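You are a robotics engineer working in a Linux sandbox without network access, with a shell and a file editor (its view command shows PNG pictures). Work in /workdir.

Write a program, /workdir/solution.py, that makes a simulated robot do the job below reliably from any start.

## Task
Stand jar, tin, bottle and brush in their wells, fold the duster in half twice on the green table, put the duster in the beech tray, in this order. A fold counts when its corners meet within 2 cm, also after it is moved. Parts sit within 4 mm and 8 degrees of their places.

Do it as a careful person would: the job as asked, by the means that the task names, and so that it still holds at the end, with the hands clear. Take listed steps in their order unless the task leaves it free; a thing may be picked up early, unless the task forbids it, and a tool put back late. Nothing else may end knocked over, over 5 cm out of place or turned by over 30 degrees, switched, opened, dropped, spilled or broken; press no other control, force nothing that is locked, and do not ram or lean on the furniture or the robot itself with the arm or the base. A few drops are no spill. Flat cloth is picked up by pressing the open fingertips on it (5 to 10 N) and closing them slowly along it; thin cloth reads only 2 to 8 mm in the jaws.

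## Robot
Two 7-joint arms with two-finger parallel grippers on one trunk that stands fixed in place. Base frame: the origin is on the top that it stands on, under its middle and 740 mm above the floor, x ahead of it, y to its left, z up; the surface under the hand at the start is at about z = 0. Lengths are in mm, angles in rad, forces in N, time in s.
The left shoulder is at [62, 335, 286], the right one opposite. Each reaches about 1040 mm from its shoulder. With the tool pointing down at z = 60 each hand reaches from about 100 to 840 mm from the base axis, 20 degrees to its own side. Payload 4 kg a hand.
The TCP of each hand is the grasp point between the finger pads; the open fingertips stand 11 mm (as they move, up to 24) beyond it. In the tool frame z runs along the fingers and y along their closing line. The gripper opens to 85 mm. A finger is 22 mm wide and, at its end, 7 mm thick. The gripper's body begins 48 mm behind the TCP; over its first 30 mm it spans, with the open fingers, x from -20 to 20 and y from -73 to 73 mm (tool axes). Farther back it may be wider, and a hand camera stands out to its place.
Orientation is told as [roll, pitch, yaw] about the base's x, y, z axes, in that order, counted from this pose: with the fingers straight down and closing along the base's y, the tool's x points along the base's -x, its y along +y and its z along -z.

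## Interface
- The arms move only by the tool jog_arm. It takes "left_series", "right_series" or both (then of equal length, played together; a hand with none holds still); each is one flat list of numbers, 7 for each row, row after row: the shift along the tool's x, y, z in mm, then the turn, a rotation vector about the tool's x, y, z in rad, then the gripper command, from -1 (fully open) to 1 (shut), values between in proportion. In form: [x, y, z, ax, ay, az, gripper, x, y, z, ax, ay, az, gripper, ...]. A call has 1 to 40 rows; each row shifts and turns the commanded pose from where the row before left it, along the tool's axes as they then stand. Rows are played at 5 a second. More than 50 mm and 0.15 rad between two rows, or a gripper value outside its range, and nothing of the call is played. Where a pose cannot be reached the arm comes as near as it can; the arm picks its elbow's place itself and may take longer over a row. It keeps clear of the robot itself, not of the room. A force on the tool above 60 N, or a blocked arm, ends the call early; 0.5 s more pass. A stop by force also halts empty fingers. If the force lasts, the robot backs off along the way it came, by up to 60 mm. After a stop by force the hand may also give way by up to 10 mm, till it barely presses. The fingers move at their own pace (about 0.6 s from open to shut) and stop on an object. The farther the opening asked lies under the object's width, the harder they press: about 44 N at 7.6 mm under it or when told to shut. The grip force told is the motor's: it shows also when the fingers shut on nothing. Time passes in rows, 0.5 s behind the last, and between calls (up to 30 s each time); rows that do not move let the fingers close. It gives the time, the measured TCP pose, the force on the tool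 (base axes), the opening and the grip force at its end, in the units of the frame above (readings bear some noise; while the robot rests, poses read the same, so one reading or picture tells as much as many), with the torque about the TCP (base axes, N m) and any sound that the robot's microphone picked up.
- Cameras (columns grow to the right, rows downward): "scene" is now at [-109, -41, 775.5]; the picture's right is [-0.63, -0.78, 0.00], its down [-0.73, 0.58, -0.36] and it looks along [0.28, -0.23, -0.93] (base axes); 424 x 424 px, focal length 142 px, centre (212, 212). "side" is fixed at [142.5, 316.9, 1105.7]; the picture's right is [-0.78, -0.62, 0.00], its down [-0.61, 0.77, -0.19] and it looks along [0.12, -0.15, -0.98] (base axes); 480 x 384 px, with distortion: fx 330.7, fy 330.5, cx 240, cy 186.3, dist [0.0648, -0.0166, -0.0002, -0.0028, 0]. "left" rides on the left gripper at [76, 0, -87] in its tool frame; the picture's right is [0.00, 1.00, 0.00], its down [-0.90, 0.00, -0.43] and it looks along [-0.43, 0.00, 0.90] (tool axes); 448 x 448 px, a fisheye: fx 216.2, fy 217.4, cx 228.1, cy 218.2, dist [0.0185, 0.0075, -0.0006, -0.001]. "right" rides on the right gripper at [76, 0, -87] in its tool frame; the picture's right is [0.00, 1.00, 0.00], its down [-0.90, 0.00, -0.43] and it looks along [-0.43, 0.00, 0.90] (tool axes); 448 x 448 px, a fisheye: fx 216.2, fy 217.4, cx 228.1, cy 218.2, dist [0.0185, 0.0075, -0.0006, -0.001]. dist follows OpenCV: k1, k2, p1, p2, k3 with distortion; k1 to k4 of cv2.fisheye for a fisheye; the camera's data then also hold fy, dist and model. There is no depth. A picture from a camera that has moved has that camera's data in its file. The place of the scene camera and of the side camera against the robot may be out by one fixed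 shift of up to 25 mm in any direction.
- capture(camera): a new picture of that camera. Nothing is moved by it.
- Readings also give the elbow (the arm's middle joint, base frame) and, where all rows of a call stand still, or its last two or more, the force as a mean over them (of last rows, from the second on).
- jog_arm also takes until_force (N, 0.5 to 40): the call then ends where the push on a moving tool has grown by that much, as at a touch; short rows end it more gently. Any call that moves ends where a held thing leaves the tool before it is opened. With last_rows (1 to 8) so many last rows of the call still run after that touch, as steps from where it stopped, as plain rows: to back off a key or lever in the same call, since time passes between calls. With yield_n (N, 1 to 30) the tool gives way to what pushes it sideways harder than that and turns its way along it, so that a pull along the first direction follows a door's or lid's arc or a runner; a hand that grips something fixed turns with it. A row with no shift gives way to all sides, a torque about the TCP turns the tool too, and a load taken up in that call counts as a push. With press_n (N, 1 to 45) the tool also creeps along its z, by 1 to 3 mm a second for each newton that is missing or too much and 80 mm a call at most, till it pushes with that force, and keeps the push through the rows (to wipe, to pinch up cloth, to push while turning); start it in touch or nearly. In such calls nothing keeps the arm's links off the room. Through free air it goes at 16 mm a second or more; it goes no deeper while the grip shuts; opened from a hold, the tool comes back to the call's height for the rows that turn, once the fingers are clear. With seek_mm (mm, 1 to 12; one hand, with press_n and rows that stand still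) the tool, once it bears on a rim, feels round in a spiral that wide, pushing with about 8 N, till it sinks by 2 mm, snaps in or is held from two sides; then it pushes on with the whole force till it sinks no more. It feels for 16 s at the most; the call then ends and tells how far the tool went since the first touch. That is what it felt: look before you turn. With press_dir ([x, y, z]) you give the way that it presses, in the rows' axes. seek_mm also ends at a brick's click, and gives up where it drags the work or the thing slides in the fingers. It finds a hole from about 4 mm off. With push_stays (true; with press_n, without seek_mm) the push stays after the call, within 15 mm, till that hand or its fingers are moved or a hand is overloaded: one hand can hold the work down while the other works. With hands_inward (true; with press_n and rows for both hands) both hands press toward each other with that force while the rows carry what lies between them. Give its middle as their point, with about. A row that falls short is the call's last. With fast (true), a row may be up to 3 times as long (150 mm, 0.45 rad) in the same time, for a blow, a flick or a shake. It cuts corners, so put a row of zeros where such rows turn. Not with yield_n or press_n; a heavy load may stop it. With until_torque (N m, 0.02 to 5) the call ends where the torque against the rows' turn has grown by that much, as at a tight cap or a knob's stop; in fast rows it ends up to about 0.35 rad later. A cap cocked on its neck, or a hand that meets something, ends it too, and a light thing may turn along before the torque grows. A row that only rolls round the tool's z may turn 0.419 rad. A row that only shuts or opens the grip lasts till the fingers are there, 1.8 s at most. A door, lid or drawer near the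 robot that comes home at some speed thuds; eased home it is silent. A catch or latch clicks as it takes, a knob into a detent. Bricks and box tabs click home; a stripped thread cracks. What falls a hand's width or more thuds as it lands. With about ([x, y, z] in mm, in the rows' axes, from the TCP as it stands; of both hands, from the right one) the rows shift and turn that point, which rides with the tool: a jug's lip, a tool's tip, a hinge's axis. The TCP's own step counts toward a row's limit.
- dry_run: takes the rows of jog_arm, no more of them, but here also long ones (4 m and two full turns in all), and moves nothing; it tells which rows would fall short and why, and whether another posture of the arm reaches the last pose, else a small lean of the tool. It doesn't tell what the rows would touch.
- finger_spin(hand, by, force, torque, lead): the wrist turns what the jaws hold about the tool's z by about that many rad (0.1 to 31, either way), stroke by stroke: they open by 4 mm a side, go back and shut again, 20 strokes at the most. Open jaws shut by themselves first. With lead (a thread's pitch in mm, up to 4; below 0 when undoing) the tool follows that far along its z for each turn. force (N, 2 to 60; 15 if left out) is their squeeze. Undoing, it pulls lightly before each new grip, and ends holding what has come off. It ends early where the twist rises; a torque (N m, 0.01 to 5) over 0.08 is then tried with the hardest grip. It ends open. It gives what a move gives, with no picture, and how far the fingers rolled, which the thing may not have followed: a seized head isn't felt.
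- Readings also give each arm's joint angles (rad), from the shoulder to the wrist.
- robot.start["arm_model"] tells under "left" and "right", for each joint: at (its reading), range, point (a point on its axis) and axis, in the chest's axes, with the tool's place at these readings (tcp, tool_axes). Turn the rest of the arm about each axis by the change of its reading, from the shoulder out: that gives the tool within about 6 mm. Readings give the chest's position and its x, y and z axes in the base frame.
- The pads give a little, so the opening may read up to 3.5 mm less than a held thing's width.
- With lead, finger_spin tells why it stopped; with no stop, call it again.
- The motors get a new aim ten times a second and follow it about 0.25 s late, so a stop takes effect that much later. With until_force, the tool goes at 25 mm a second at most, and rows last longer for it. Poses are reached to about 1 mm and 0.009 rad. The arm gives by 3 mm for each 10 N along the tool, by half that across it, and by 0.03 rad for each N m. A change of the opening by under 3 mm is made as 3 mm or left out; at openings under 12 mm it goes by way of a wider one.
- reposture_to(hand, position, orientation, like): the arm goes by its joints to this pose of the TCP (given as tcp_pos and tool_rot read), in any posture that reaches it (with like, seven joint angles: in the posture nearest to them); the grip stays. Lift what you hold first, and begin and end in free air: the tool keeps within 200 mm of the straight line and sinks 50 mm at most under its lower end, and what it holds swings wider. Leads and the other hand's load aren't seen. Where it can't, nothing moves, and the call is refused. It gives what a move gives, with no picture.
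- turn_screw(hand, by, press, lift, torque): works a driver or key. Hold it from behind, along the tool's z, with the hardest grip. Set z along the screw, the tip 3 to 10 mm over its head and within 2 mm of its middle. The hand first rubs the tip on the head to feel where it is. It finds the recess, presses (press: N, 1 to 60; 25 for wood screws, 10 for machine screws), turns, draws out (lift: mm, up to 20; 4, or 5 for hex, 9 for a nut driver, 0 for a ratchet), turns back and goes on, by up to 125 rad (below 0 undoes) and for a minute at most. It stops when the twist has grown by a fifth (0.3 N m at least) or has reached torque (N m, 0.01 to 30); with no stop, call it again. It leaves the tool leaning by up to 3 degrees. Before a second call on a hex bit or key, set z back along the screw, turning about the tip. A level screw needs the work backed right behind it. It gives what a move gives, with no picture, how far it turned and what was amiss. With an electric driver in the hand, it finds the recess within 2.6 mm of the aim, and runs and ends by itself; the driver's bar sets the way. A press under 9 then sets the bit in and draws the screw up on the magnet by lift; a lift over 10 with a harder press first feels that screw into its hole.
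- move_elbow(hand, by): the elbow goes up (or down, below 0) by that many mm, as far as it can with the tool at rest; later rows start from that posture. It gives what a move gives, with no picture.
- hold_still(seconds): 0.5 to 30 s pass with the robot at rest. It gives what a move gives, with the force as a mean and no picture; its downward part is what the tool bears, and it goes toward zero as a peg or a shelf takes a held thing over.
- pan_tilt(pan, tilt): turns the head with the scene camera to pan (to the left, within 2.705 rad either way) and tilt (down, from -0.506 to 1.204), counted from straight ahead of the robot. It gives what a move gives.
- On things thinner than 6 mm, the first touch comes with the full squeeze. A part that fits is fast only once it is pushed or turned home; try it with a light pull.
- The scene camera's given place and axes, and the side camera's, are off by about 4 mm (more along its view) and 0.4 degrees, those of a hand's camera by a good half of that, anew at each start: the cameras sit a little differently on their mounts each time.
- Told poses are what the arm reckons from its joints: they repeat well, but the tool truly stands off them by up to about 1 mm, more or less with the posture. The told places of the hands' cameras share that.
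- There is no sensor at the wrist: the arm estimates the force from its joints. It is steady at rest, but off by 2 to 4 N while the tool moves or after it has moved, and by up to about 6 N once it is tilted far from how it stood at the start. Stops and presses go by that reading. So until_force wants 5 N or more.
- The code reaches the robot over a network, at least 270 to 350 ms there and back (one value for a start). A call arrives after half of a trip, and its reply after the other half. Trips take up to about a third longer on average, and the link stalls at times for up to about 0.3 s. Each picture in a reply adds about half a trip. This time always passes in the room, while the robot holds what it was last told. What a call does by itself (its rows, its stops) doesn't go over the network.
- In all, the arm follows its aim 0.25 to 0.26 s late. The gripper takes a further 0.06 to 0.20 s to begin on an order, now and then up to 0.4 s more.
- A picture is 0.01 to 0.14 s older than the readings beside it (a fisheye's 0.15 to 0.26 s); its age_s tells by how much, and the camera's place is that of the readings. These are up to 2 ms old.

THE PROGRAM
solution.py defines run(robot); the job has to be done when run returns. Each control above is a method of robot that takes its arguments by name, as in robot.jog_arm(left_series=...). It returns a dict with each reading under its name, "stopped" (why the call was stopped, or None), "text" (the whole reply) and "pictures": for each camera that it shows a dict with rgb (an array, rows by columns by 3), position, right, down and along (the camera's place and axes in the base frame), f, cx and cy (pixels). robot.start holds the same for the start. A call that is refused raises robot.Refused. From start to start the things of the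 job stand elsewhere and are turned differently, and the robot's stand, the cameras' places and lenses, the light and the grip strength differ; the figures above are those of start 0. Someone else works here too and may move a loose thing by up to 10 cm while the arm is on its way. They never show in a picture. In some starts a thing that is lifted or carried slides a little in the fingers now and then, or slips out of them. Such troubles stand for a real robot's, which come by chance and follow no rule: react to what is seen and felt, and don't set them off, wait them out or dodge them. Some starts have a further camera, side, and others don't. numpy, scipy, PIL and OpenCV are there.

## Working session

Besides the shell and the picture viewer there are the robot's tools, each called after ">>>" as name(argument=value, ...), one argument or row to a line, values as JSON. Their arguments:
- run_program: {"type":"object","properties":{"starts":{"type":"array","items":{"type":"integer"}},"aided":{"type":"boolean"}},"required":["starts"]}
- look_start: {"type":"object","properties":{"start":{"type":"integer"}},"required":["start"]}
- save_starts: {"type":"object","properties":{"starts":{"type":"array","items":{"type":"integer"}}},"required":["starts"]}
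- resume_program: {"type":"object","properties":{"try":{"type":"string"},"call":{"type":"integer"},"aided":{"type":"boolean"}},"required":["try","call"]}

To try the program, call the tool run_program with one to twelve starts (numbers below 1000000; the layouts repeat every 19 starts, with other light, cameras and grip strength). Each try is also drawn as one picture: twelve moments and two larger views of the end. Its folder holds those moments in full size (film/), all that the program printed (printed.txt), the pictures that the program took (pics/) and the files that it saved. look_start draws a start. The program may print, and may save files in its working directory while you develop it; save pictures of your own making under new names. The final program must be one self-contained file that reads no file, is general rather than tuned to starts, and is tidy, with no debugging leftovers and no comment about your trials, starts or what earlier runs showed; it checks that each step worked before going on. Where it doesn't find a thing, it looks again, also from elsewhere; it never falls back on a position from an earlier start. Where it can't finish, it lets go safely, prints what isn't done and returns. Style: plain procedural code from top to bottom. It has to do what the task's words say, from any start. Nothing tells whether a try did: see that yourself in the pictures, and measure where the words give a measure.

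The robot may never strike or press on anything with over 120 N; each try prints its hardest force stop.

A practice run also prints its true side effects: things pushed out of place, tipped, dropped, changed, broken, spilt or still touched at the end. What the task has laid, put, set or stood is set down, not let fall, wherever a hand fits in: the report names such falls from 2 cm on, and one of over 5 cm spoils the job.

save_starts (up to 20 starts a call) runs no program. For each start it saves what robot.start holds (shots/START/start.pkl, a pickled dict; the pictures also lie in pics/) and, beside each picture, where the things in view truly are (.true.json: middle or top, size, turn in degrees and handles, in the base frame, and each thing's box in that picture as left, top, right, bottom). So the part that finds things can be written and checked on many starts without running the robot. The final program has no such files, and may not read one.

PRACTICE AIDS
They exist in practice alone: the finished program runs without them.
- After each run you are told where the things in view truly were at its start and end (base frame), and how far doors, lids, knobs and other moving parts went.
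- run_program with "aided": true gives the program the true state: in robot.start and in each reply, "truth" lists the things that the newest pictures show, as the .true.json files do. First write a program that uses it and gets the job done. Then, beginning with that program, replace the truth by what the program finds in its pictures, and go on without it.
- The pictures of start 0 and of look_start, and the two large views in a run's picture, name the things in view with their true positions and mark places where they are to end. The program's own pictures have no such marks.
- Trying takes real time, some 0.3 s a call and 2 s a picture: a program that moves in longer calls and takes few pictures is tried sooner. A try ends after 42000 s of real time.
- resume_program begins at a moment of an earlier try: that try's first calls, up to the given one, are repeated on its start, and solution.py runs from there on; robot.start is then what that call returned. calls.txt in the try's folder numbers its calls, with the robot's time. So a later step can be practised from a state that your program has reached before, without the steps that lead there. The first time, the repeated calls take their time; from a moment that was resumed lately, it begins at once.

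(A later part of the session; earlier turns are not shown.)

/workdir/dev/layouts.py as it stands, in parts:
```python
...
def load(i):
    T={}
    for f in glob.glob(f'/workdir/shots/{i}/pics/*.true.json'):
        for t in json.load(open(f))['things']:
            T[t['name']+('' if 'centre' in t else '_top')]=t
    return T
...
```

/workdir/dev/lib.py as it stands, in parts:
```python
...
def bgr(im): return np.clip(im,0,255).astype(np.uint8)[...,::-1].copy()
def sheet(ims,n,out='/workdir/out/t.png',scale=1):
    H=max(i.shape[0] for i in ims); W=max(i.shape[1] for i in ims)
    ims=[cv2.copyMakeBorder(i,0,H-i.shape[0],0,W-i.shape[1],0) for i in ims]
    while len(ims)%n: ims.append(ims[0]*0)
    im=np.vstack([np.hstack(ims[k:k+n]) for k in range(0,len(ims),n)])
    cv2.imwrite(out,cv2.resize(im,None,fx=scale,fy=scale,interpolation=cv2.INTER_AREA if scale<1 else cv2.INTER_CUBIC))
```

```bash
cd /workdir && ls && ls src dev && wc -l src/* && cat src/a_geometry.py src/b_model.py
```

```text
dev
out
pics
runs
shots
solution.py
src
start0
dev:
base.py
build.sh
e1.py
e10.py
e11.py
e12.py
e13.py
e14.py
e15.py
e16.py
e17.py
e18.py
e2.py
e3.py
e4.py
e5.py
e6.py
e7.py
e8.py
e9.py
harness.py
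last.sh
layouts.py
lib.py
mont.py
sites.py
summ.py
tile.py
v.sh
x1.py

src:
a_geometry.py
b_model.py
c_motion.py
d_vision.py
e_survey.py
  104 src/a_geometry.py
  134 src/b_model.py
  178 src/c_motion.py
   75 src/d_vision.py
  107 src/e_survey.py
  598 total
"""Stand four things in their wells, fold the duster twice and lay it in the tray.

Lengths are in mm, angles in rad, places in the robot's base frame.
A pose is a pair: the TCP and the matrix of the tool's axes.
"""
import math

import cv2
import numpy as np
from scipy import ndimage
from scipy.optimize import least_squares, minimize
from scipy.spatial.transform import Rotation

HANDS = ("left", "right")
OTHER = {"left": "right", "right": "left"}
SIDE = {"left": 1, "right": -1}
UP = np.array([0.0, 0.0, 1.0])
TOOL_DOWN = np.diag([-1.0, 1.0, -1.0])

# The robot: shoulders, the lengths of upper arm, forearm and hand, the head's mast.
SHOULDER = {"left": np.array([60.0, 330.0, 286.0]), "right": np.array([60.0, -330.0, 286.0])}
UPPER_ARM, FOREARM, HAND = 420.8, 314.3, 309.5
MAST = np.array([-100.0, 0.0, 0.0])
CAMERA_AT = np.array([76.0, 0.0, -87.0])

# What the program knows while it runs: the robot's state and the things that it has found.
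arm = {}
scene = {}


class Trouble(Exception):
    """A step did not work."""


# ---------------------------------------------------------------- geometry

def norm(v):
    return np.linalg.norm(v, axis=-1)


def unit(v):
    v = np.asarray(v, float)
    return v / (norm(v)[..., None] + 1e-12)


def at_height(p, z=0.0):
    """The points p, set to the height z."""
    p = np.asarray(p, float)
    return np.concatenate([p[..., :2], np.zeros_like(p[..., :1]) + np.asarray(z)[..., None]], -1)


def heading(angle):
    """The level unit vector at this angle from the base's x."""
    return np.stack([np.cos(angle), np.sin(angle), np.zeros_like(angle, float)], -1)


def angle_of(v):
    return np.arctan2(v[..., 1], v[..., 0])


def across(v):
    """v turned a quarter turn to the left."""
    return np.cross(UP, v)


def wrap(angle):
    return (angle + np.pi) % (2 * np.pi) - np.pi


def turn(vector):
    """The matrices of these rotation vectors."""
    vector = np.asarray(vector, float)
    return Rotation.from_rotvec(vector.reshape(-1, 3)).as_matrix().reshape(vector.shape + (3,))


def turn_between(a, b):
    """The rotation vector, in a's axes, that takes the axes a to the axes b."""
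    return Rotation.from_matrix(a.T @ b).as_rotvec()


def tool_axes(facing, lean=(0.0, 0.0, 0.0)):
    """Tool axes with the camera toward the angle `facing` and the wrist leaning along the level vector `lean`."""
    x = heading(np.asarray(facing, float))
    upright = np.stack([x, -across(x), np.zeros_like(x) - UP], -1)
    return turn(across(np.asarray(lean, float))) @ upright


def tip_length(opening):
    """How far the fingertips stand beyond the TCP."""
    return 24.0 - 13.0 * (opening / 85.0) ** 2.3


def tip_pose(tips, axes, opening=0.0):
    """The pose that brings the point between the fingertips to `tips`."""
    return tips - axes[..., 2] * tip_length(opening), axes


def box_distance(points, box):
    """The level distance of points from a box (middle, angle, length, width); below 0 inside."""
    middle, angle, length, width = box
    offset = np.asarray(points)[..., :2] - middle[:2]
    along = np.abs(offset @ heading(angle)[:2]) - length / 2
    beside = np.abs(offset @ across(heading(angle))[:2]) - width / 2
    return np.hypot(np.maximum(along, 0), np.maximum(beside, 0)) + np.minimum(np.maximum(along, beside), 0)


# ---------------------------------------------------------------- the arms' shape and reach

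def elbow_and_wrist(hand, pose):
    """Where elbow and wrist stand at this pose when the elbow is up."""
    position, axes = pose
    wrist = position - HAND * axes[..., 2]
    span = np.clip(norm(wrist - SHOULDER[hand]), 150.0, UPPER_ARM + FOREARM - 0.1)[..., None]
    toward = unit(wrist - SHOULDER[hand])
    along = (UPPER_ARM ** 2 - FOREARM ** 2 + span ** 2) / (2 * span)
    upward = unit(UP - toward * toward[..., 2:])
    return SHOULDER[hand] + toward * along + upward * np.sqrt(np.maximum(UPPER_ARM ** 2 - along ** 2, 0)), wrist


def joint_angles(hand, pose):
    """The seven joint angles at this pose when the elbow is up."""
    elbow, wrist = elbow_and_wrist(hand, pose)
    bearing = angle_of(wrist - SHOULDER[hand])
    outward = heading(bearing)
    upper, fore = elbow - SHOULDER[hand], unit(wrist - elbow)
    lift = np.arctan2(np.sum(upper * outward, -1), upper[..., 2])
    slope = np.arctan2(np.sum(fore * outward, -1), fore[..., 2]) % (2 * np.pi)
    frame = np.stack([np.cross(across(outward), fore), across(outward), fore], -2)
    local = frame @ (pose[1] * [-1, -1, 1])
    bend = np.arccos(np.clip(local[..., 2, 2], -1, 1))
    twist = np.arctan2(local[..., 1, 2], local[..., 0, 2])
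    roll = np.arctan2(local[..., 2, 1], -local[..., 2, 0])
    back = np.abs(twist) > np.pi / 2
    twist, bend, roll = wrap(twist + np.pi * back), np.where(back, -bend, bend), wrap(roll + np.pi * back)
    side = SIDE[hand]
    return np.stack([-side * bearing, lift, 0 * lift, slope - lift, side * twist, bend, side * roll], -1)


def strain(hand, pose):
    """0 for a pose that the arm holds with ease, 1 and more for one that it should not try."""
    position, axes = pose
    elbow, wrist = elbow_and_wrist(hand, pose)
    span = norm(wrist - SHOULDER[hand])
    bearing = angle_of(wrist - SHOULDER[hand])
    bend = np.arccos(np.clip(np.sum(unit(wrist - elbow) * axes[..., 2], -1), -1, 1))
    spin = np.abs(wrap(facing_of(axes) - bearing))
    limits = [(span - 670) / 52, (310 - span) / 52, (bend - 1.65) / 0.3, (spin - 2.2) / 0.55,
              (np.abs(bearing) - 2.0) / 0.5, (200 - norm((wrist - SHOULDER[hand])[..., :2])) / 70,
              (160 - norm((position - SHOULDER[hand])[..., :2])) / 45]
    return np.maximum(np.max(limits, axis=0), 0) ** 2


def lean_of(axes):
    """The level vector along which the wrist leans, as long as the lean's angle."""
    back = -axes[..., 2]
    return unit(at_height(back)) * np.arccos(np.clip(back[..., 2:], -1, 1))


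def facing_of(axes):
    """The angle toward which the camera would stand if the tool did not lean."""
    back, x = -axes[..., 2], axes[..., 0]
    return angle_of(x - back * x[..., 2:] / (1 + back[..., 2:]))


def arm_balls(hand, pose):
    """Balls that cover the arm at this pose: their middles and radii."""
    position, axes = pose
    elbow, wrist = elbow_and_wrist(hand, pose)
    shoulder = SHOULDER[hand] + 0 * wrist
    links = [shoulder - UP * z for z in (240, 160, 80)]
    links += [shoulder + (elbow - shoulder) * s for s in np.linspace(0, 1, 6)]
    links += [elbow + (wrist - elbow) * s for s in (0.25, 0.5, 0.75, 1)]
    parts = np.array([[0, 0, -245, 46], [0, 0, -180, 42], [0, 0, -120, 40], [80, 0, -101, 22], [62, 25, -155, 26],
                      [62, -25, -155, 26], [-40, 0, -101, 24], [0, 44, -62, 28], [0, -44, -62, 28], [0, 0, 0, 24]], float)
    middles = np.concatenate([np.stack(links, -2), in_base(pose, parts[:, :3])], -2)
    return middles, np.concatenate([np.full(len(links), 50.0), parts[:, 3]])


def in_base(pose, points):
    """Points of the tool's frame in the base frame."""
    return pose[0][..., None, :] + points @ np.swapaxes(pose[1], -1, -2)


def arm_gap(hand, pose, other_pose):
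    """The least gap between this arm and the other one."""
    mine, my_radii = arm_balls(hand, pose)
    theirs, their_radii = arm_balls(OTHER[hand], other_pose)
    squares = np.sum(mine ** 2, -1)[..., :, None] + np.sum(theirs ** 2, -1)[..., None, :]
    apart = np.sqrt(np.maximum(squares - 2 * mine @ np.swapaxes(theirs, -1, -2), 0))
    return np.min(apart - my_radii[:, None] - their_radii, axis=(-1, -2))


def room_gap(hand, pose):
    """The least gap between the arm and the mast, its own foot, or the room beyond the table's back and ends."""
    middles, radii = arm_balls(hand, pose)
    middle, angle, length, width = scene["table"]
    front = -across(heading(angle))
    gaps = [norm((middles - MAST)[..., :2]) - 45 - radii,
            (middles - middle) @ front + width / 2 + 30 - radii,
            length / 2 + 280 - np.abs((middles - middle) @ heading(angle)) - radii]
    own = norm((middles[..., 13:, :] - SHOULDER[hand])[..., :2]) - 50 - radii[13:]
    return np.minimum(np.min(gaps, axis=(0, -1)), np.min(own, -1))


def hand_hull(opening):
    """Points all over the outside of the hand, in the tool's frame; the fingertips come first."""
    half, tip = opening / 2, tip_length(opening)
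    outline = [(half, tip, 11), (half + 7, tip, 11), (half + 8, tip - 18, 11), (half + 13, tip - 35, 14),
               (half + 30, tip - 45, 17), (half / 2 + 52, -52, 17), (72, -78, 17), (half, tip - 35, 17),
               (20, -48, 20), (0, -48, 20), (38, -105, 20)]
    points = [(x * a, y * b, z) for y, z, x in outline for a in (-1, 1) for b in (-1, 1)]
    parts = [(65, 12, -84), (98, 12, -96), (88, 12, -120), (55, 16, -82), (-56, 18, -82), (-56, 18, -121),
             (82, 46, -138), (82, 46, -172), (40, 46, -138)]
    points += [(x, y * b, z) for x, y, z in parts for b in (-1, 0, 1)]
    points += [(46 * math.cos(a), 46 * math.sin(a), z) for a in np.arange(8) * np.pi / 4 for z in (-150, -200, -250)]
    return np.array(points, float)


def things_gap(points, leave_out=()):
    """The least gap between these points and the things on the table."""
    gap = np.full(points.shape[:-1], 300.0)
    for name, (box, height) in scene["solids"].items():
        if name not in leave_out:
            level, above = box_distance(points, box), points[..., 2] - height
            outside = np.hypot(np.maximum(level, 0), np.maximum(above, 0))
            gap = np.minimum(gap, outside + np.minimum(np.maximum(level, above), 0))
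    return gap.min(-1)


def tight(gap, least, ample):
    """0 for an ample gap, 1 and more for one that is too small."""
    return np.maximum((ample - gap) / (ample - least), 0) ** 2


def pose_cost(hand, pose):
    """How hard a pose is for one arm while the other is parked; from 1 on it should not be tried."""
    return (strain(hand, pose) + tight(room_gap(hand, pose), 15, 60)
            + tight(arm_gap(hand, pose, scene["park"][OTHER[hand]]), 25, 80))
```

```bash
cd /workdir && cat src/c_motion.py src/d_vision.py src/e_survey.py
```

```text
# ---------------------------------------------------------------- motion

def note(reply):
    """Keep the readings of a reply."""
    arm["readings"] = reply
    for hand in HANDS:
        axes = Rotation.from_euler("xyz", reply[hand + "_tool_rot"]).as_matrix() @ TOOL_DOWN
        arm[hand, "pose"] = np.array(reply[hand + "_tcp_pos"], float), axes
    return reply


def pose_of(hand):
    return arm[hand, "pose"]


def aim_of(hand):
    """The pose from which the next row counts: it differs from the true one while the hand presses."""
    return arm.get((hand, "aim"), pose_of(hand))


def opening_of(hand):
    return arm["readings"][hand + "_opening"]


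def shifted(pose, shift):
    return pose[0] + shift, pose[1]


def rows_along(paths, openings, step):
    """Cut the hands' paths into rows of equal number."""
    rows = {hand: [] for hand in paths}
    now = {hand: aim_of(hand) + (arm[hand, "opening"],) for hand in paths}
    for index in range(len(next(iter(paths.values())))):
        goal = {hand: tuple(paths[hand][index]) + (openings[hand][index],) for hand in paths}
        turns = {hand: turn_between(now[hand][1], goal[hand][1]) for hand in paths}
        count = max(max(1, math.ceil(norm(goal[hand][0] - now[hand][0]) / step), math.ceil(norm(turns[hand]) / 0.14))
                    for hand in paths)
        for hand in paths:
            for part in range(count):
                axes = now[hand][1] @ turn(turns[hand] * part / count)
                opening = now[hand][2] + (goal[hand][2] - now[hand][2]) * (part + 1) / count
                rows[hand].append([*((goal[hand][0] - now[hand][0]) / count @ axes), *(turns[hand] / count),
                                   np.clip(1 - opening / 42.5, -1, 1)])
        now = goal
    return rows


def jog(paths, openings=None, step=45.0, pressing=False, **options):
    """Take the hands through their lists of poses together. Tells whether they got to the end."""
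    if openings is None:
        openings = {hand: [arm[hand, "opening"]] * len(paths[hand]) for hand in paths}
    rows = rows_along(paths, openings, step)
    arrived = True
    for first in range(0, len(next(iter(rows.values()))), 40):
        series = {hand + "_series": [float(v) for row in rows[hand][first:first + 40] for v in row] for hand in rows}
        reply = note(arm["robot"].jog_arm(**series, **options))
        for hand in rows:
            arm[hand, "opening"] = 42.5 * (1 - series[hand + "_series"][-1])
            arm.pop((hand, "aim"), None)
        if reply["stopped"] or "out of reach" in reply["text"]:
            arrived = False
            break
    if arrived and pressing:
        for hand in paths:
            arm[hand, "aim"] = tuple(paths[hand][-1])
    return arrived


def move(hand, *poses, opening=None, **options):
    """Take one hand through these poses in straight lines."""
    opening = arm[hand, "opening"] if opening is None else opening
    arm[hand, "opening"] = opening
    return jog({hand: poses}, **options)


def set_opening(hand, opening, rows=1):
    """Open or shut a hand where it stands."""
    return move(hand, *[aim_of(hand)] * rows, opening=opening)


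def to_polar(hand, pose):
    """A pose as seen from the arm's foot: bearing, radius, height, lean outward and sideways, spin."""
    offset = at_height(pose[0] - SHOULDER[hand])
    bearing, lean = angle_of(offset), lean_of(pose[1])
    return np.array([bearing, norm(offset), pose[0][2], lean @ heading(bearing), lean @ across(heading(bearing)),
                     wrap(facing_of(pose[1]) - bearing)])


def from_polar(hand, polar):
    bearing, radius, height, outward, sideways, spin = np.moveaxis(np.asarray(polar, float), -1, 0)
    way = heading(bearing)
    lean = way * outward[..., None] + across(way) * sideways[..., None]
    return at_height(SHOULDER[hand] + way * radius[..., None], height), tool_axes(bearing + spin, lean)


def polar_ends(hand, goal):
    """The present pose and the goal in polar terms, with the spins counted as the wrist joint counts them."""
    start, end = to_polar(hand, aim_of(hand)), to_polar(hand, goal)
    present = -SIDE[hand] * arm["readings"][hand + "_joint angles"][6]
    start[5] = present + wrap(start[5] - present)
    wrist_bearing = angle_of(elbow_and_wrist(hand, goal)[1] - SHOULDER[hand])
    wanted = wrap(facing_of(goal[1]) - wrist_bearing)
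    end[5] = wanted + wrap(end[5] - wanted)
    return start, end


def polar_path(hand, stations):
    """Poses along curves round the arm's foot through these polar stations."""
    polars = []
    for a, b in zip(stations, stations[1:]):
        positions, axes = from_polar(hand, np.linspace(a, b, 11))
        length = max(norm(np.diff(positions, axis=0)).max() / 44,
                     max(norm(turn_between(p, q)) for p, q in zip(axes, axes[1:])) / 0.135)
        polars += list(np.linspace(a, b, 1 + max(1, math.ceil(10 * length)))[1:])
    return from_polar(hand, np.array(polars))


def travel(hand, goal, opening=None, floor=150.0, step=45.0):
    """Swing a hand to a pose by a way that keeps clear of everything, no lower than `floor` in between."""
    start, end = polar_ends(hand, goal)
    far = norm((goal[0] - aim_of(hand)[0])[:2]) > 25 or abs(end[5] - start[5]) > 0.3
    stations = [start, end]
    if far:
        stations[1:1] = [np.r_[s[:2], floor, s[3:]] for s in (start, end) if s[2] < floor - 10]
    ways = [stations]
    first, last = stations[int(far and start[2] < floor - 10)], stations[-1 - int(far and end[2] < floor - 10)]
    for radius in (300, 400, 520):
        for rise in (0, 120):
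            height = (first[2] + last[2]) / 2 + rise
            between = [np.r_[first[0] + (last[0] - first[0]) * s, radius, height, first[3:] + (last[3:] - first[3:]) * s]
                       for s in (0.2, 0.8)]
            ways.append([start] + [first][:int(first is not start)] + between + [last] + [end][:int(last is not end)])
    paths = [polar_path(hand, way) for way in ways]
    costs = [np.max(strain(hand, path) + tight(room_gap(hand, path), 15, 60)
                    + tight(arm_gap(hand, path, pose_of(OTHER[hand])), 25, 80)) for path in paths]
    path = paths[0] if costs[0] < 0.6 else paths[int(np.argmin(costs + 0.2 * (np.arange(len(costs)) > 0)))]
    if not move(hand, *zip(*path), opening=opening, step=step):
        if arm["readings"]["stopped"]:
            raise Trouble(f"the {hand} hand was stopped on its way: {arm['readings']['stopped']}")
        reposture(hand, goal)


def reposture(hand, goal):
    """Go to a pose in free air by the joints, ending with the elbow up."""
    angles = Rotation.from_matrix(goal[1] @ TOOL_DOWN).as_euler("xyz")
    try:
        note(arm["robot"].reposture_to(hand=hand, position=goal[0].tolist(), orientation=angles.tolist(),
                                       like=joint_angles(hand, goal).tolist()))
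    except arm["robot"].Refused as refusal:
        raise Trouble(f"the {hand} hand cannot get there: {refusal}") from refusal
    arm.pop((hand, "aim"), None)


def choose_parks():
    """Give each arm a high pose on its own side that is out of the other's way."""
    scene["park"] = {}
    for hand in HANDS:
        bearings = SIDE[hand] * np.arange(1.6, -0.1, -0.1)
        poses = from_polar(hand, [[bearing, 300, 330, 0, 0, 0] for bearing in bearings])
        gaps = room_gap(hand, poses)
        best = int(np.argmax(gaps >= min(100, gaps.max())))
        scene["park"][hand] = poses[0][best], poses[1][best]


def park(hand):
    if norm(pose_of(hand)[0] - scene["park"][hand][0]) > 20:
        travel(hand, scene["park"][hand])
    elbow = elbow_and_wrist(hand, pose_of(hand))[0]
    if norm(elbow - arm["readings"][hand + "_elbow"]) > 60:
        reposture(hand, scene["park"][hand])


def go(hand, goal, **options):
    """Travel to a pose with the other arm parked."""
    park(OTHER[hand])
    travel(hand, goal, **options)


# ---------------------------------------------------------------- cameras

def project(view, points):
    """The pixels (column, row) of points of the base frame."""
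    x, y, z = np.moveaxis((np.asarray(points, float) - view["position"]) @ view["axes"], -1, 0)
    if view.get("model") == "fisheye":
        radius = np.hypot(x, y) + 1e-9
        angle = np.arctan2(radius, z)
        scale = angle * np.polyval([*view["dist"][::-1], 1], np.minimum(angle, 1.5) ** 2) / radius
    else:
        scale = 1 / np.maximum(z, 1e-3)
    return np.stack([view["f"] * x * scale + view["cx"], view.get("fy", view["f"]) * y * scale + view["cy"]], -1)


def sample(image, pixels):
    """The image's values at these pixels; 0 outside it."""
    flat = np.clip(pixels, -9, 9999).reshape(-1, 2).astype(np.float32)
    padded = np.zeros((-(-len(flat) // 1024) * 1024, 2), np.float32)
    padded[:len(flat)] = flat
    values = cv2.remap(image, padded.reshape(-1, 1024, 2), None, cv2.INTER_LINEAR)
    return values.reshape(len(padded), *image.shape[2:])[:len(flat)].reshape(pixels.shape[:-1] + image.shape[2:])


def make_view(picture, camera):
    """A picture with its camera's data, and a mask of the part that the robot does not hide."""
    view = dict(picture, camera=camera, position=np.array(picture["position"], float),
                axes=Rotation.from_matrix(np.stack([picture[k] for k in ("right", "down", "along")], 1)).as_matrix(),
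                rgb=np.asarray(picture["rgb"])[..., :3].astype(np.float32))
    rows, columns = view["rgb"].shape[:2]
    free = np.zeros((rows, columns), np.uint8)
    free[2:-2, 2:-2] = 1
    if camera in HANDS:
        row, column = np.mgrid[:rows, :columns]
        free[np.hypot(row - view["cy"], column - view["cx"]) > 1.1 * view["f"]] = 0
        free[row > view["cy"] + 0.07 * view["f"] + 0.6 * np.maximum(np.abs(column - view["cx"]) - 0.55 * view["f"], 0)] = 0
    for hand in HANDS:
        middles, radii = arm_balls(hand, pose_of(hand))
        for middle, radius in list(zip(middles, radii))[:9 if hand == camera else None]:
            way = middle - view["position"]
            if way @ view["axes"][:, 2] > 1.5 * radius:
                side = unit(np.cross(way, [0.3, 0.5, 0.8]))
                ring = np.arange(12)[:, None] * np.pi / 6
                rim = middle + 1.15 * radius * (np.cos(ring) * side + np.sin(ring) * np.cross(unit(way), side))
                cv2.fillConvexPoly(free, np.clip(project(view, rim), -3000, 3000).astype(np.int32), 0)
    view["free"] = free.astype(np.float32)
    return view


def capture(camera):
    return make_view(arm["robot"].capture(camera=camera)["pictures"][camera], camera)


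def look_at(target, distance, hands=HANDS, slant=(0.0, 0.0, 0.0), facing=None):
    """Bring a hand's camera this far from the target, as nearly as it can from the level direction `slant`."""
    best = None
    for hand in hands:
        outward = unit(at_height(target - SHOULDER[hand]))
        facings, leans = (a.ravel() for a in np.meshgrid(np.arange(24) * np.pi / 12, np.arange(-0.9, 0.71, 0.1)))
        axes = tool_axes(facings, slant + leans[:, None] * outward)
        poses = target - axes[..., 2] * distance - axes @ CAMERA_AT, axes
        spins = wrap(facings - angle_of(outward))
        costs = (3 * pose_cost(hand, poses) + np.abs(leans) + tight(things_gap(in_base(poses, hand_hull(85))), 15, 30)
                 + 0.03 * np.abs(spins - to_polar(hand, pose_of(hand))[5]) + norm(poses[0] - pose_of(hand)[0]) / 5000)
        if facing is not None:
            costs += 0.3 * np.abs(wrap(facings - facing))
        index = np.argmin(costs)
        if best is None or costs[index] < best[0]:
            best = costs[index], hand, (poses[0][index], axes[index])
    cost, hand, pose = best
    if cost > 4:
        raise Trouble("no camera can be brought there")
    go(hand, pose, opening=85.0)
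    return capture(hand)


# ---------------------------------------------------------------- the table and what stands on it

TABLE_SIZE, TABLE_BORDER = (1400.0, 800.0), 25.0


def above(value, limit, softness):
    """A soft step from 0 to 1 where the value passes the limit."""
    return 0.5 + 0.5 * np.tanh((value - limit) / softness)


def tints(rgb):
    """How much redder and how much bluer than green a colour is, and its brightness, as logarithms."""
    red, green, blue = np.moveaxis(np.log(rgb + 6), -1, 0)
    return red - green, blue - green, green


def is_felt(rgb):
    red, blue, _ = tints(rgb)
    return above(-red, 0.14, 0.07) * above(-blue, -0.1, 0.07) * above(blue - red, -0.1, 0.1)


def is_wood(rgb):
    red, blue, _ = tints(rgb)
    return above(red, 0.04, 0.07) * above(red - blue, 0.25, 0.1)


def grid(middle, half, step, z=0.0):
    """Points of a level square; the first index runs along x, the second along y."""
    steps = np.arange(-half, half + step / 2, step)
    return at_height(np.stack(np.meshgrid(middle[0] + steps, middle[1] + steps, indexing="ij"), -1), z)


def seen_from_above(views, points, feature):
    """A feature of the colours at these points, as a mean over the views that see them; 0 where none does."""
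    total, weights = 0.0, 0.0
    for view in views:
        pixels, way = project(view, points), points - view["position"]
        weight = sample(view["free"], pixels) * (view["f"] * unit(way)[..., 2] / norm(way)) ** 4
        values = sample(feature(view["rgb"]).astype(np.float32), pixels).reshape(points.shape[:-1] + (-1,))
        total, weights = total + values * weight[..., None], weights + weight[..., None]
    return total / (weights + 1e-6)


def best_match(maps, points, pattern, reach, angles, allowed=None):
    """Slide and turn a pattern over maps of features. Gives the best score, place and angle."""
    step = points[1, 0, 0] - points[0, 0, 0]
    offsets = grid((0, 0), step * math.ceil(reach / step), step)
    best = (-np.inf, None, None)
    for angle in angles:
        kernels = pattern(offsets @ heading(angle), offsets @ across(heading(angle)))
        score = sum(cv2.filter2D(maps[..., k].astype(np.float32), -1, kernel.astype(np.float32),
                                 borderType=cv2.BORDER_CONSTANT) for k, kernel in enumerate(kernels))
        if allowed is not None:
            score = np.where(allowed, score, -np.inf)
        index = np.unravel_index(np.argmax(score), score.shape)
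        if score[index] > best[0]:
            best = float(score[index]), points[index], float(angle)
    return best


def inside(along, beside, length, width, step=4.0):
    """1 inside a rectangle and 0 outside it, with a soft edge."""
    return (np.clip((length / 2 - np.abs(along)) / step + 0.5, 0, 1)
            * np.clip((width / 2 - np.abs(beside)) / step + 0.5, 0, 1))


def mean_over(area):
    return area / area.sum()


def find_table(views):
    """Fit the table's felt into the views."""
    length, width = np.array(TABLE_SIZE) - 2 * TABLE_BORDER
    points = grid((0, 0), 1300, 10)
    maps = seen_from_above(views, points, lambda rgb: is_felt(rgb) - is_wood(rgb))
    score, middle, angle = best_match(maps, points, lambda a, b: [mean_over(inside(a, b, length, width, 10))],
                                      790, np.radians(np.arange(0, 180, 1.5)))
    if score < 0.3:
        raise Trouble("the green table is not in view")
    scene["table"] = middle, angle, *TABLE_SIZE


def sweep_table():
    """Pictures of all of the table that the hands can reach."""
    views = []
    for hand in HANDS:
        outermost = to_polar(hand, scene["park"][hand])[0]
        for bearing in np.linspace(-SIDE[hand] * 0.9, min(1.3, abs(outermost)) * SIDE[hand], 3):
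            go(hand, from_polar(hand, [bearing, 370, 400, -0.15, 0, 0]), opening=85.0)
            views.append(capture(hand))
    return views


def begin(robot):
    """Take in the state at the start and bring both arms to their parks."""
    arm.clear()
    scene.clear()
    arm["robot"], scene["solids"] = robot, {}
    note(robot.start)
    for hand in HANDS:
        arm[hand, "opening"] = 85.0
    find_table([make_view(picture, camera) for camera, picture in robot.start["pictures"].items() if camera != "side"])
    choose_parks()
    for hand in sorted(HANDS, key=lambda h: -SIDE[h] * pose_of(h)[0][1]):
        reposture(hand, scene["park"][hand])
```

```bash
cd /workdir && cat dev/harness.py dev/lib.py dev/x1.py dev/build.sh dev/tile.py dev/v.sh dev/layouts.py; ls runs | tail; ls runs/023_start0
```

```text
# ================= development harness
import time, pickle, traceback
class Spy:
    def __init__(s,robot):
        s.r=robot; s.start=robot.start; s.Refused=robot.Refused; s.n=0; s.truth=robot.start.get('truth'); s.k=0; s.t0=time.time()
    def __getattr__(s,name):
        f=getattr(s.r,name)
        def g(**k):
            r=f(**k); s.n+=1
            if r.get('truth'): s.truth=r['truth']
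            odd=[l for l in r['text'].split('\n') if not l.startswith(('left_','right_','chest','head','time','left joints','right joints','truth'))and l.strip()]
            if name=='capture':
                s.k+=1; print(f'   [{s.n}] picture v{s.k:03d} {k["camera"]}')
                pickle.dump(dict(picture=r['pictures'][k['camera']],camera=k['camera'],truth=r.get('truth'),readings={a:b for a,b in arm['readings'].items() if a not in('pictures','truth')},
                                 scene={a:b for a,b in scene.items() if a!='views'}),open(f'v{s.k:03d}.pkl','wb'))
            elif odd and name!='dry_run': print(f'   [{s.n}] {name} t={r.get("time_s")}',[o[:200] for o in odd])
            return r
        return g
def truth(name):
    T=arm['robot'].truth; T=T['things'] if isinstance(T,dict) else T
    for t in T:
        if name in t['name'] and 'centre' in t: return t
def show(h):
    r=arm['readings']; print('   ',h,r[h+'_tcp_pos'],r[h+'_tool_rot'],'F',r[h+'_contact_force'],'open',r[h+'_opening'],'ff',r[h+'_finger_force'],r[h+'_joint angles'],'elbow off',round(float(norm(elbow_and_wrist(h,pose_of(h))[0]-r[h+'_elbow']))))
def clock(tag=''): print(f'   == {tag} call {arm["robot"].n} sim {arm["readings"]["time_s"]} wall {time.time()-arm["robot"].t0:.0f}')
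import glob,pickle,sys,json,os,time
sys.path.insert(0,'/workdir/dev')
for _f in sorted(glob.glob('/workdir/src/[a-y]_*.py')): exec(compile(open(_f).read(),_f,'exec'))
from layouts import load
def start_views(i):
    s=pickle.load(open(f'/workdir/shots/{i}/start.pkl','rb')); note(s)
    return {c:make_view(p,c) for c,p in s['pictures'].items()}
def bgr(im): return np.clip(im,0,255).astype(np.uint8)[...,::-1].copy()
def sheet(ims,n,out='/workdir/out/t.png',scale=1):
    H=max(i.shape[0] for i in ims); W=max(i.shape[1] for i in ims)
    ims=[cv2.copyMakeBorder(i,0,H-i.shape[0],0,W-i.shape[1],0) for i in ims]
    while len(ims)%n: ims.append(ims[0]*0)
    im=np.vstack([np.hstack(ims[k:k+n]) for k in range(0,len(ims),n)])
    cv2.imwrite(out,cv2.resize(im,None,fx=scale,fy=scale,interpolation=cv2.INTER_AREA if scale<1 else cv2.INTER_CUBIC))
def run(robot):
    begin(Spy(robot)); clock('begin')
    sweep_table(); clock('sweep')
    T={n:truth(n) for n in('holder','jar','tin','bottle','brush')}
    allv=arm['robot'].r.hold_still(seconds=0.5)
    for n in list(T):
        if T[n] is None: T.pop(n); print('missing',n)
    for h in HANDS:
        v=look_at(at_height(np.array(T['holder']['centre']),28),240,hands=[h]); show(h)
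    f=facing_of(pose_of('right')[1])
    look_at(at_height(np.array(T['holder']['centre']),28),240,hands=['right'],facing=f+2.5); show('right')
    for n in('jar','tin','bottle','brush'):
        if n in T: v=look_at(np.array(T[n]['centre']),250,slant=heading(np.random.rand()*6.28)*(.35 if n in('tin','brush') else 0)); show(v['camera'])
    clock('end')
cd /workdir; cat src/[a-y]_*.py $1 > solution.py
import sys,cv2,numpy as np
out=sys.argv[1]; n=int(sys.argv[2]); sc=float(sys.argv[3]); fs=sys.argv[4:]
ims=[]
for f in fs:
    im=cv2.imread(f); im=cv2.resize(im,None,fx=sc,fy=sc,interpolation=cv2.INTER_CUBIC if sc>1 else cv2.INTER_AREA)
    cv2.putText(im,f.split('/')[-1][:-4],(3,14),0,0.5,(0,255,255),1); ims.append(im)
H=max(i.shape[0] for i in ims); W=max(i.shape[1] for i in ims)
ims=[cv2.copyMakeBorder(i,0,H-i.shape[0],0,W-i.shape[1],0) for i in ims]
while len(ims)%n: ims.append(ims[0]*0)
cv2.imwrite(out,np.vstack([np.hstack(ims[k:k+n]) for k in range(0,len(ims),n)]))
cd /workdir; date; d=$(ls -d runs/* | tail -n 1); python3 dev/tile.py out/t.png ${2:-3} ${3:-1} $(ls $d/pics/*.png | tail -n ${1:-5}) $(ls $d/o*.png)
import pickle,json,glob,sys,numpy as np,cv2
def load(i):
    T={}
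    for f in glob.glob(f'/workdir/shots/{i}/pics/*.true.json'):
        for t in json.load(open(f))['things']:
            T[t['name']+('' if 'centre' in t else '_top')]=t
    return T
def rect(c,s,yaw):
    a=np.radians(yaw); u=np.array([np.cos(a),np.sin(a)]); v=np.array([-u[1],u[0]]); c=np.array(c[:2])
    return np.array([c+u*s[0]/2*i+v*s[1]/2*j for i,j in((1,1),(1,-1),(-1,-1),(-1,1))])
if __name__=='__main__':
    ims=[]
    for i in range(19):
        T=load(i); k=0.28
        tb=T['green table_top']; a=np.radians(tb['yaw']); u=np.array([np.cos(a),np.sin(a)]); v=np.array([u[1],-u[0]]); c=np.array(tb['top'][:2])
        im=np.full((260,440,3),255,np.uint8)
        P=lambda p:np.int32(np.round(np.stack([220-(np.array(p)[...,:2]-c)@u*k,130-(np.array(p)[...,:2]-c)@v*k],-1)))
        cv2.fillPoly(im,[P(rect(tb['top'],tb['size'],tb['yaw']))],(170,220,170))
        for n in('beech tray_top','oak holder','polish board'):
            t=T[n]; cv2.fillPoly(im,[P(rect(t.get('centre',t.get('top')),t['size'],t['yaw']))],(60,120,180))
        for n in('beeswax jar','polish tin','oil bottle','stubby brush'):
            t=T[n]; cv2.circle(im,tuple(P(t['centre']).tolist()),int(t['size'][0]/2*k),(0,0,0) if t['tilt']==0 else (0,0,255),-1)
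        cv2.fillPoly(im,[P(np.array(T['duster']['corners']))],(220,100,0))
        for s,col in(((60,330),(255,0,0)),((60,-330),(0,0,255))):
            for r in(45,245,730): cv2.circle(im,tuple(P(s).tolist()),int(r*k),col,1)
        cv2.circle(im,tuple(P((-100,0)).tolist()),int(50*k),(90,90,90),-1)
        cv2.putText(im,str(i),(2,16),0,0.6,(0,0,0),2)
        ims.append(im)
        print(i,'robot',np.round([(-c)@u,(-c)@v]),*[ (n[:8],np.round([(np.array(T[n].get('centre',T[n].get('top'))[:2])-c)@w for w in(u,v)]).astype(int).tolist()) for n in('beech tray_top','oak holder','polish board','duster')])
    ims.append(ims[0]*0)
    cv2.imwrite('out/lay.png',np.vstack([np.hstack(ims[k:k+4]) for k in range(0,20,4)]))
016_start9
017_start9
018_start9
019_start9
020_start9
021_start9
022_start6
023_start0
023_start3
023_start4
calls.txt
film
film.png
pics
printed.txt
solution.py
v001.pkl
v002.pkl
v003.pkl
v004.pkl
v005.pkl
v006.pkl
v007.pkl
v008.pkl
v009.pkl
v010.pkl
v011.pkl
v012.pkl
v013.pkl
```

```bash
cd /workdir && cat > /tmp/a.py <<'E'
exec(open('/workdir/dev/lib.py').read())
ims=[]
for k in range(7,14):
    d=pickle.load(open(f'runs/023_start0/v{k:03d}.pkl','rb'))
    ims.append(bgr(d['picture']['rgb'][...,:3]))
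sheet(ims,4)
d=pickle.load(open(f'runs/023_start0/v007.pkl','rb'))
print(json.dumps(d['truth'])[:3000])
print({k:v for k,v in d['picture'].items() if k!='rgb'})
E
python3 /tmp/a.py; cat runs/023_start0/printed.txt | head -50
```

```text
[{"name": "oak holder", "centre": [177.0, 73.0, 14.0], "size": [205.0, 68.0, 28.0], "yaw": -39.0, "tilt": 0, "foot_top_z": [0.0, 28.0]}, {"name": "beeswax jar", "centre": [340.0, -3.0, 27.0], "size": [46.0, 46.0, 54.0], "yaw": 108.0, "tilt": 0, "foot_top_z": [0.0, 54.0]}, {"name": "polish tin", "centre": [149.0, -131.0, 43.0], "size": [38.0, 38.0, 69.0], "yaw": -45.0, "tilt": 0, "foot_top_z": [8.0, 77.0]}, {"name": "oil bottle", "centre": [254.0, -228.0, 15.0], "size": [30.0, 30.0, 84.0], "yaw": -135.0, "tilt": 90, "foot_top_z": [-3.0, 32.0]}, {"name": "stubby brush", "centre": [270.0, -52.0, 53.0], "size": [24.0, 24.0, 90.0], "yaw": 97.0, "tilt": 0, "foot_top_z": [8.0, 98.0]}, {"name": "duster", "centre": [434.0, 460.0, 25.0], "corners": [[527.0, 482.0, 1.0], [470.0, 556.0, 4.0], [360.0, 450.0, 15.0], [381.0, 369.0, 7.0]], "top_z": 74.0, "own_corners": [[389.0, 485.0, 1.0], [495.0, 543.0, 7.0], [527.0, 482.0, 1.0], [379.0, 440.0, 1.0]], "lies_open": 0.17}, {"name": "green table", "top": [88.0, 138.0, 0.0], "size": [1400.0, 800.0], "yaw": 45.0}, {"name": "beech tray", "top": [647.0, 341.0, 4.0], "size": [195.0, 195.0], "yaw": 63.0}, {"name": "polish board", "centre": [230.0, -117.0, 4.0], "size": [210.0, 100.0, 8.0], "yaw": 45.0, "tilt": 0, "foot_top_z": [0.0, 8.0]}]
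{'position': array([177.1,  72.2, 269.2]), 'right': array([-0.8657,  0.5007,  0.0039]), 'down': array([0.4527, 0.7792, 0.4336]), 'along': array([ 0.214 ,  0.3772, -0.9011]), 'f': 216.2, 'cx': 228.1, 'cy': 218.2, 'fy': 217.4, 'dist': array([ 0.0185,  0.0075, -0.0006, -0.001 ]), 'model': 'fisheye', 'age_s': 0.241}
   == begin call 2 sim 16.5 wall 13
   [4] picture v001 left
   [6] picture v002 left
   [8] picture v003 left
   [11] picture v004 right
   [13] picture v005 right
   [15] picture v006 right
   == sweep call 15 sim 45.4 wall 36
   [18] picture v007 left
    left [215.0, 138.4, 181.8] [0.004, -0.002, 1.047] F [-0.4, -1.2, -0.4] open 85.2 ff 0.1 [0.291, 0.073, -0.623, 2.265, 0.059, 0.822, 1.141] elbow off 21
   [21] picture v008 right
    right [158.1, -0.1, 182.2] [0.004, -0.004, -1.834] F [-0.2, -1.4, 0.9] open 85.2 ff 0.1 [0.686, 0.346, -0.759, 1.998, 0.304, 0.915, -0.297] elbow off 84
   [23] picture v009 right
    right [250.7, 92.8, 180.4] [0.011, 0.0, 0.267] F [0.0, -2.3, 1.3] open 85.2 ff 0.0 [0.476, 0.805, -1.192, 1.627, 0.78, 1.25, 1.59] elbow off 209
   [25] picture v010 right
    right [411.8, -22.5, 191.3] [-0.003, -0.005, -0.267] F [-0.5, -0.4, 1.5] open 85.2 ff 0.0 [0.089, 0.759, -1.119, 1.588, 0.714, 1.257, 1.541] elbow off 189
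   [27] picture v011 right
    right [167.5, -101.7, 220.0] [-0.102, -0.271, 0.538] F [0.2, -0.6, 0.1] open 85.2 ff 0.1 [-0.141, 0.316, -1.861, 2.276, 0.688, 1.07, 1.559] elbow off 127
   [29] picture v012 right
    right [307.5, -281.9, 176.7] [-0.002, 0.007, -0.786] F [-1.2, 1.1, -0.5] open 85.2 ff 0.1 [-0.967, 0.59, -1.623, 2.248, 0.688, 1.051, 1.299] elbow off 230
   [31] picture v013 right
    right [349.7, 2.5, 203.3] [-0.356, 0.023, 0.002] F [-1.2, 0.1, 1.5] open 85.2 ff 0.1 [0.429, 0.925, -1.176, 1.36, 0.819, 1.751, 1.557] elbow off 203
   == end call 31 sim 86.8 wall 69
```

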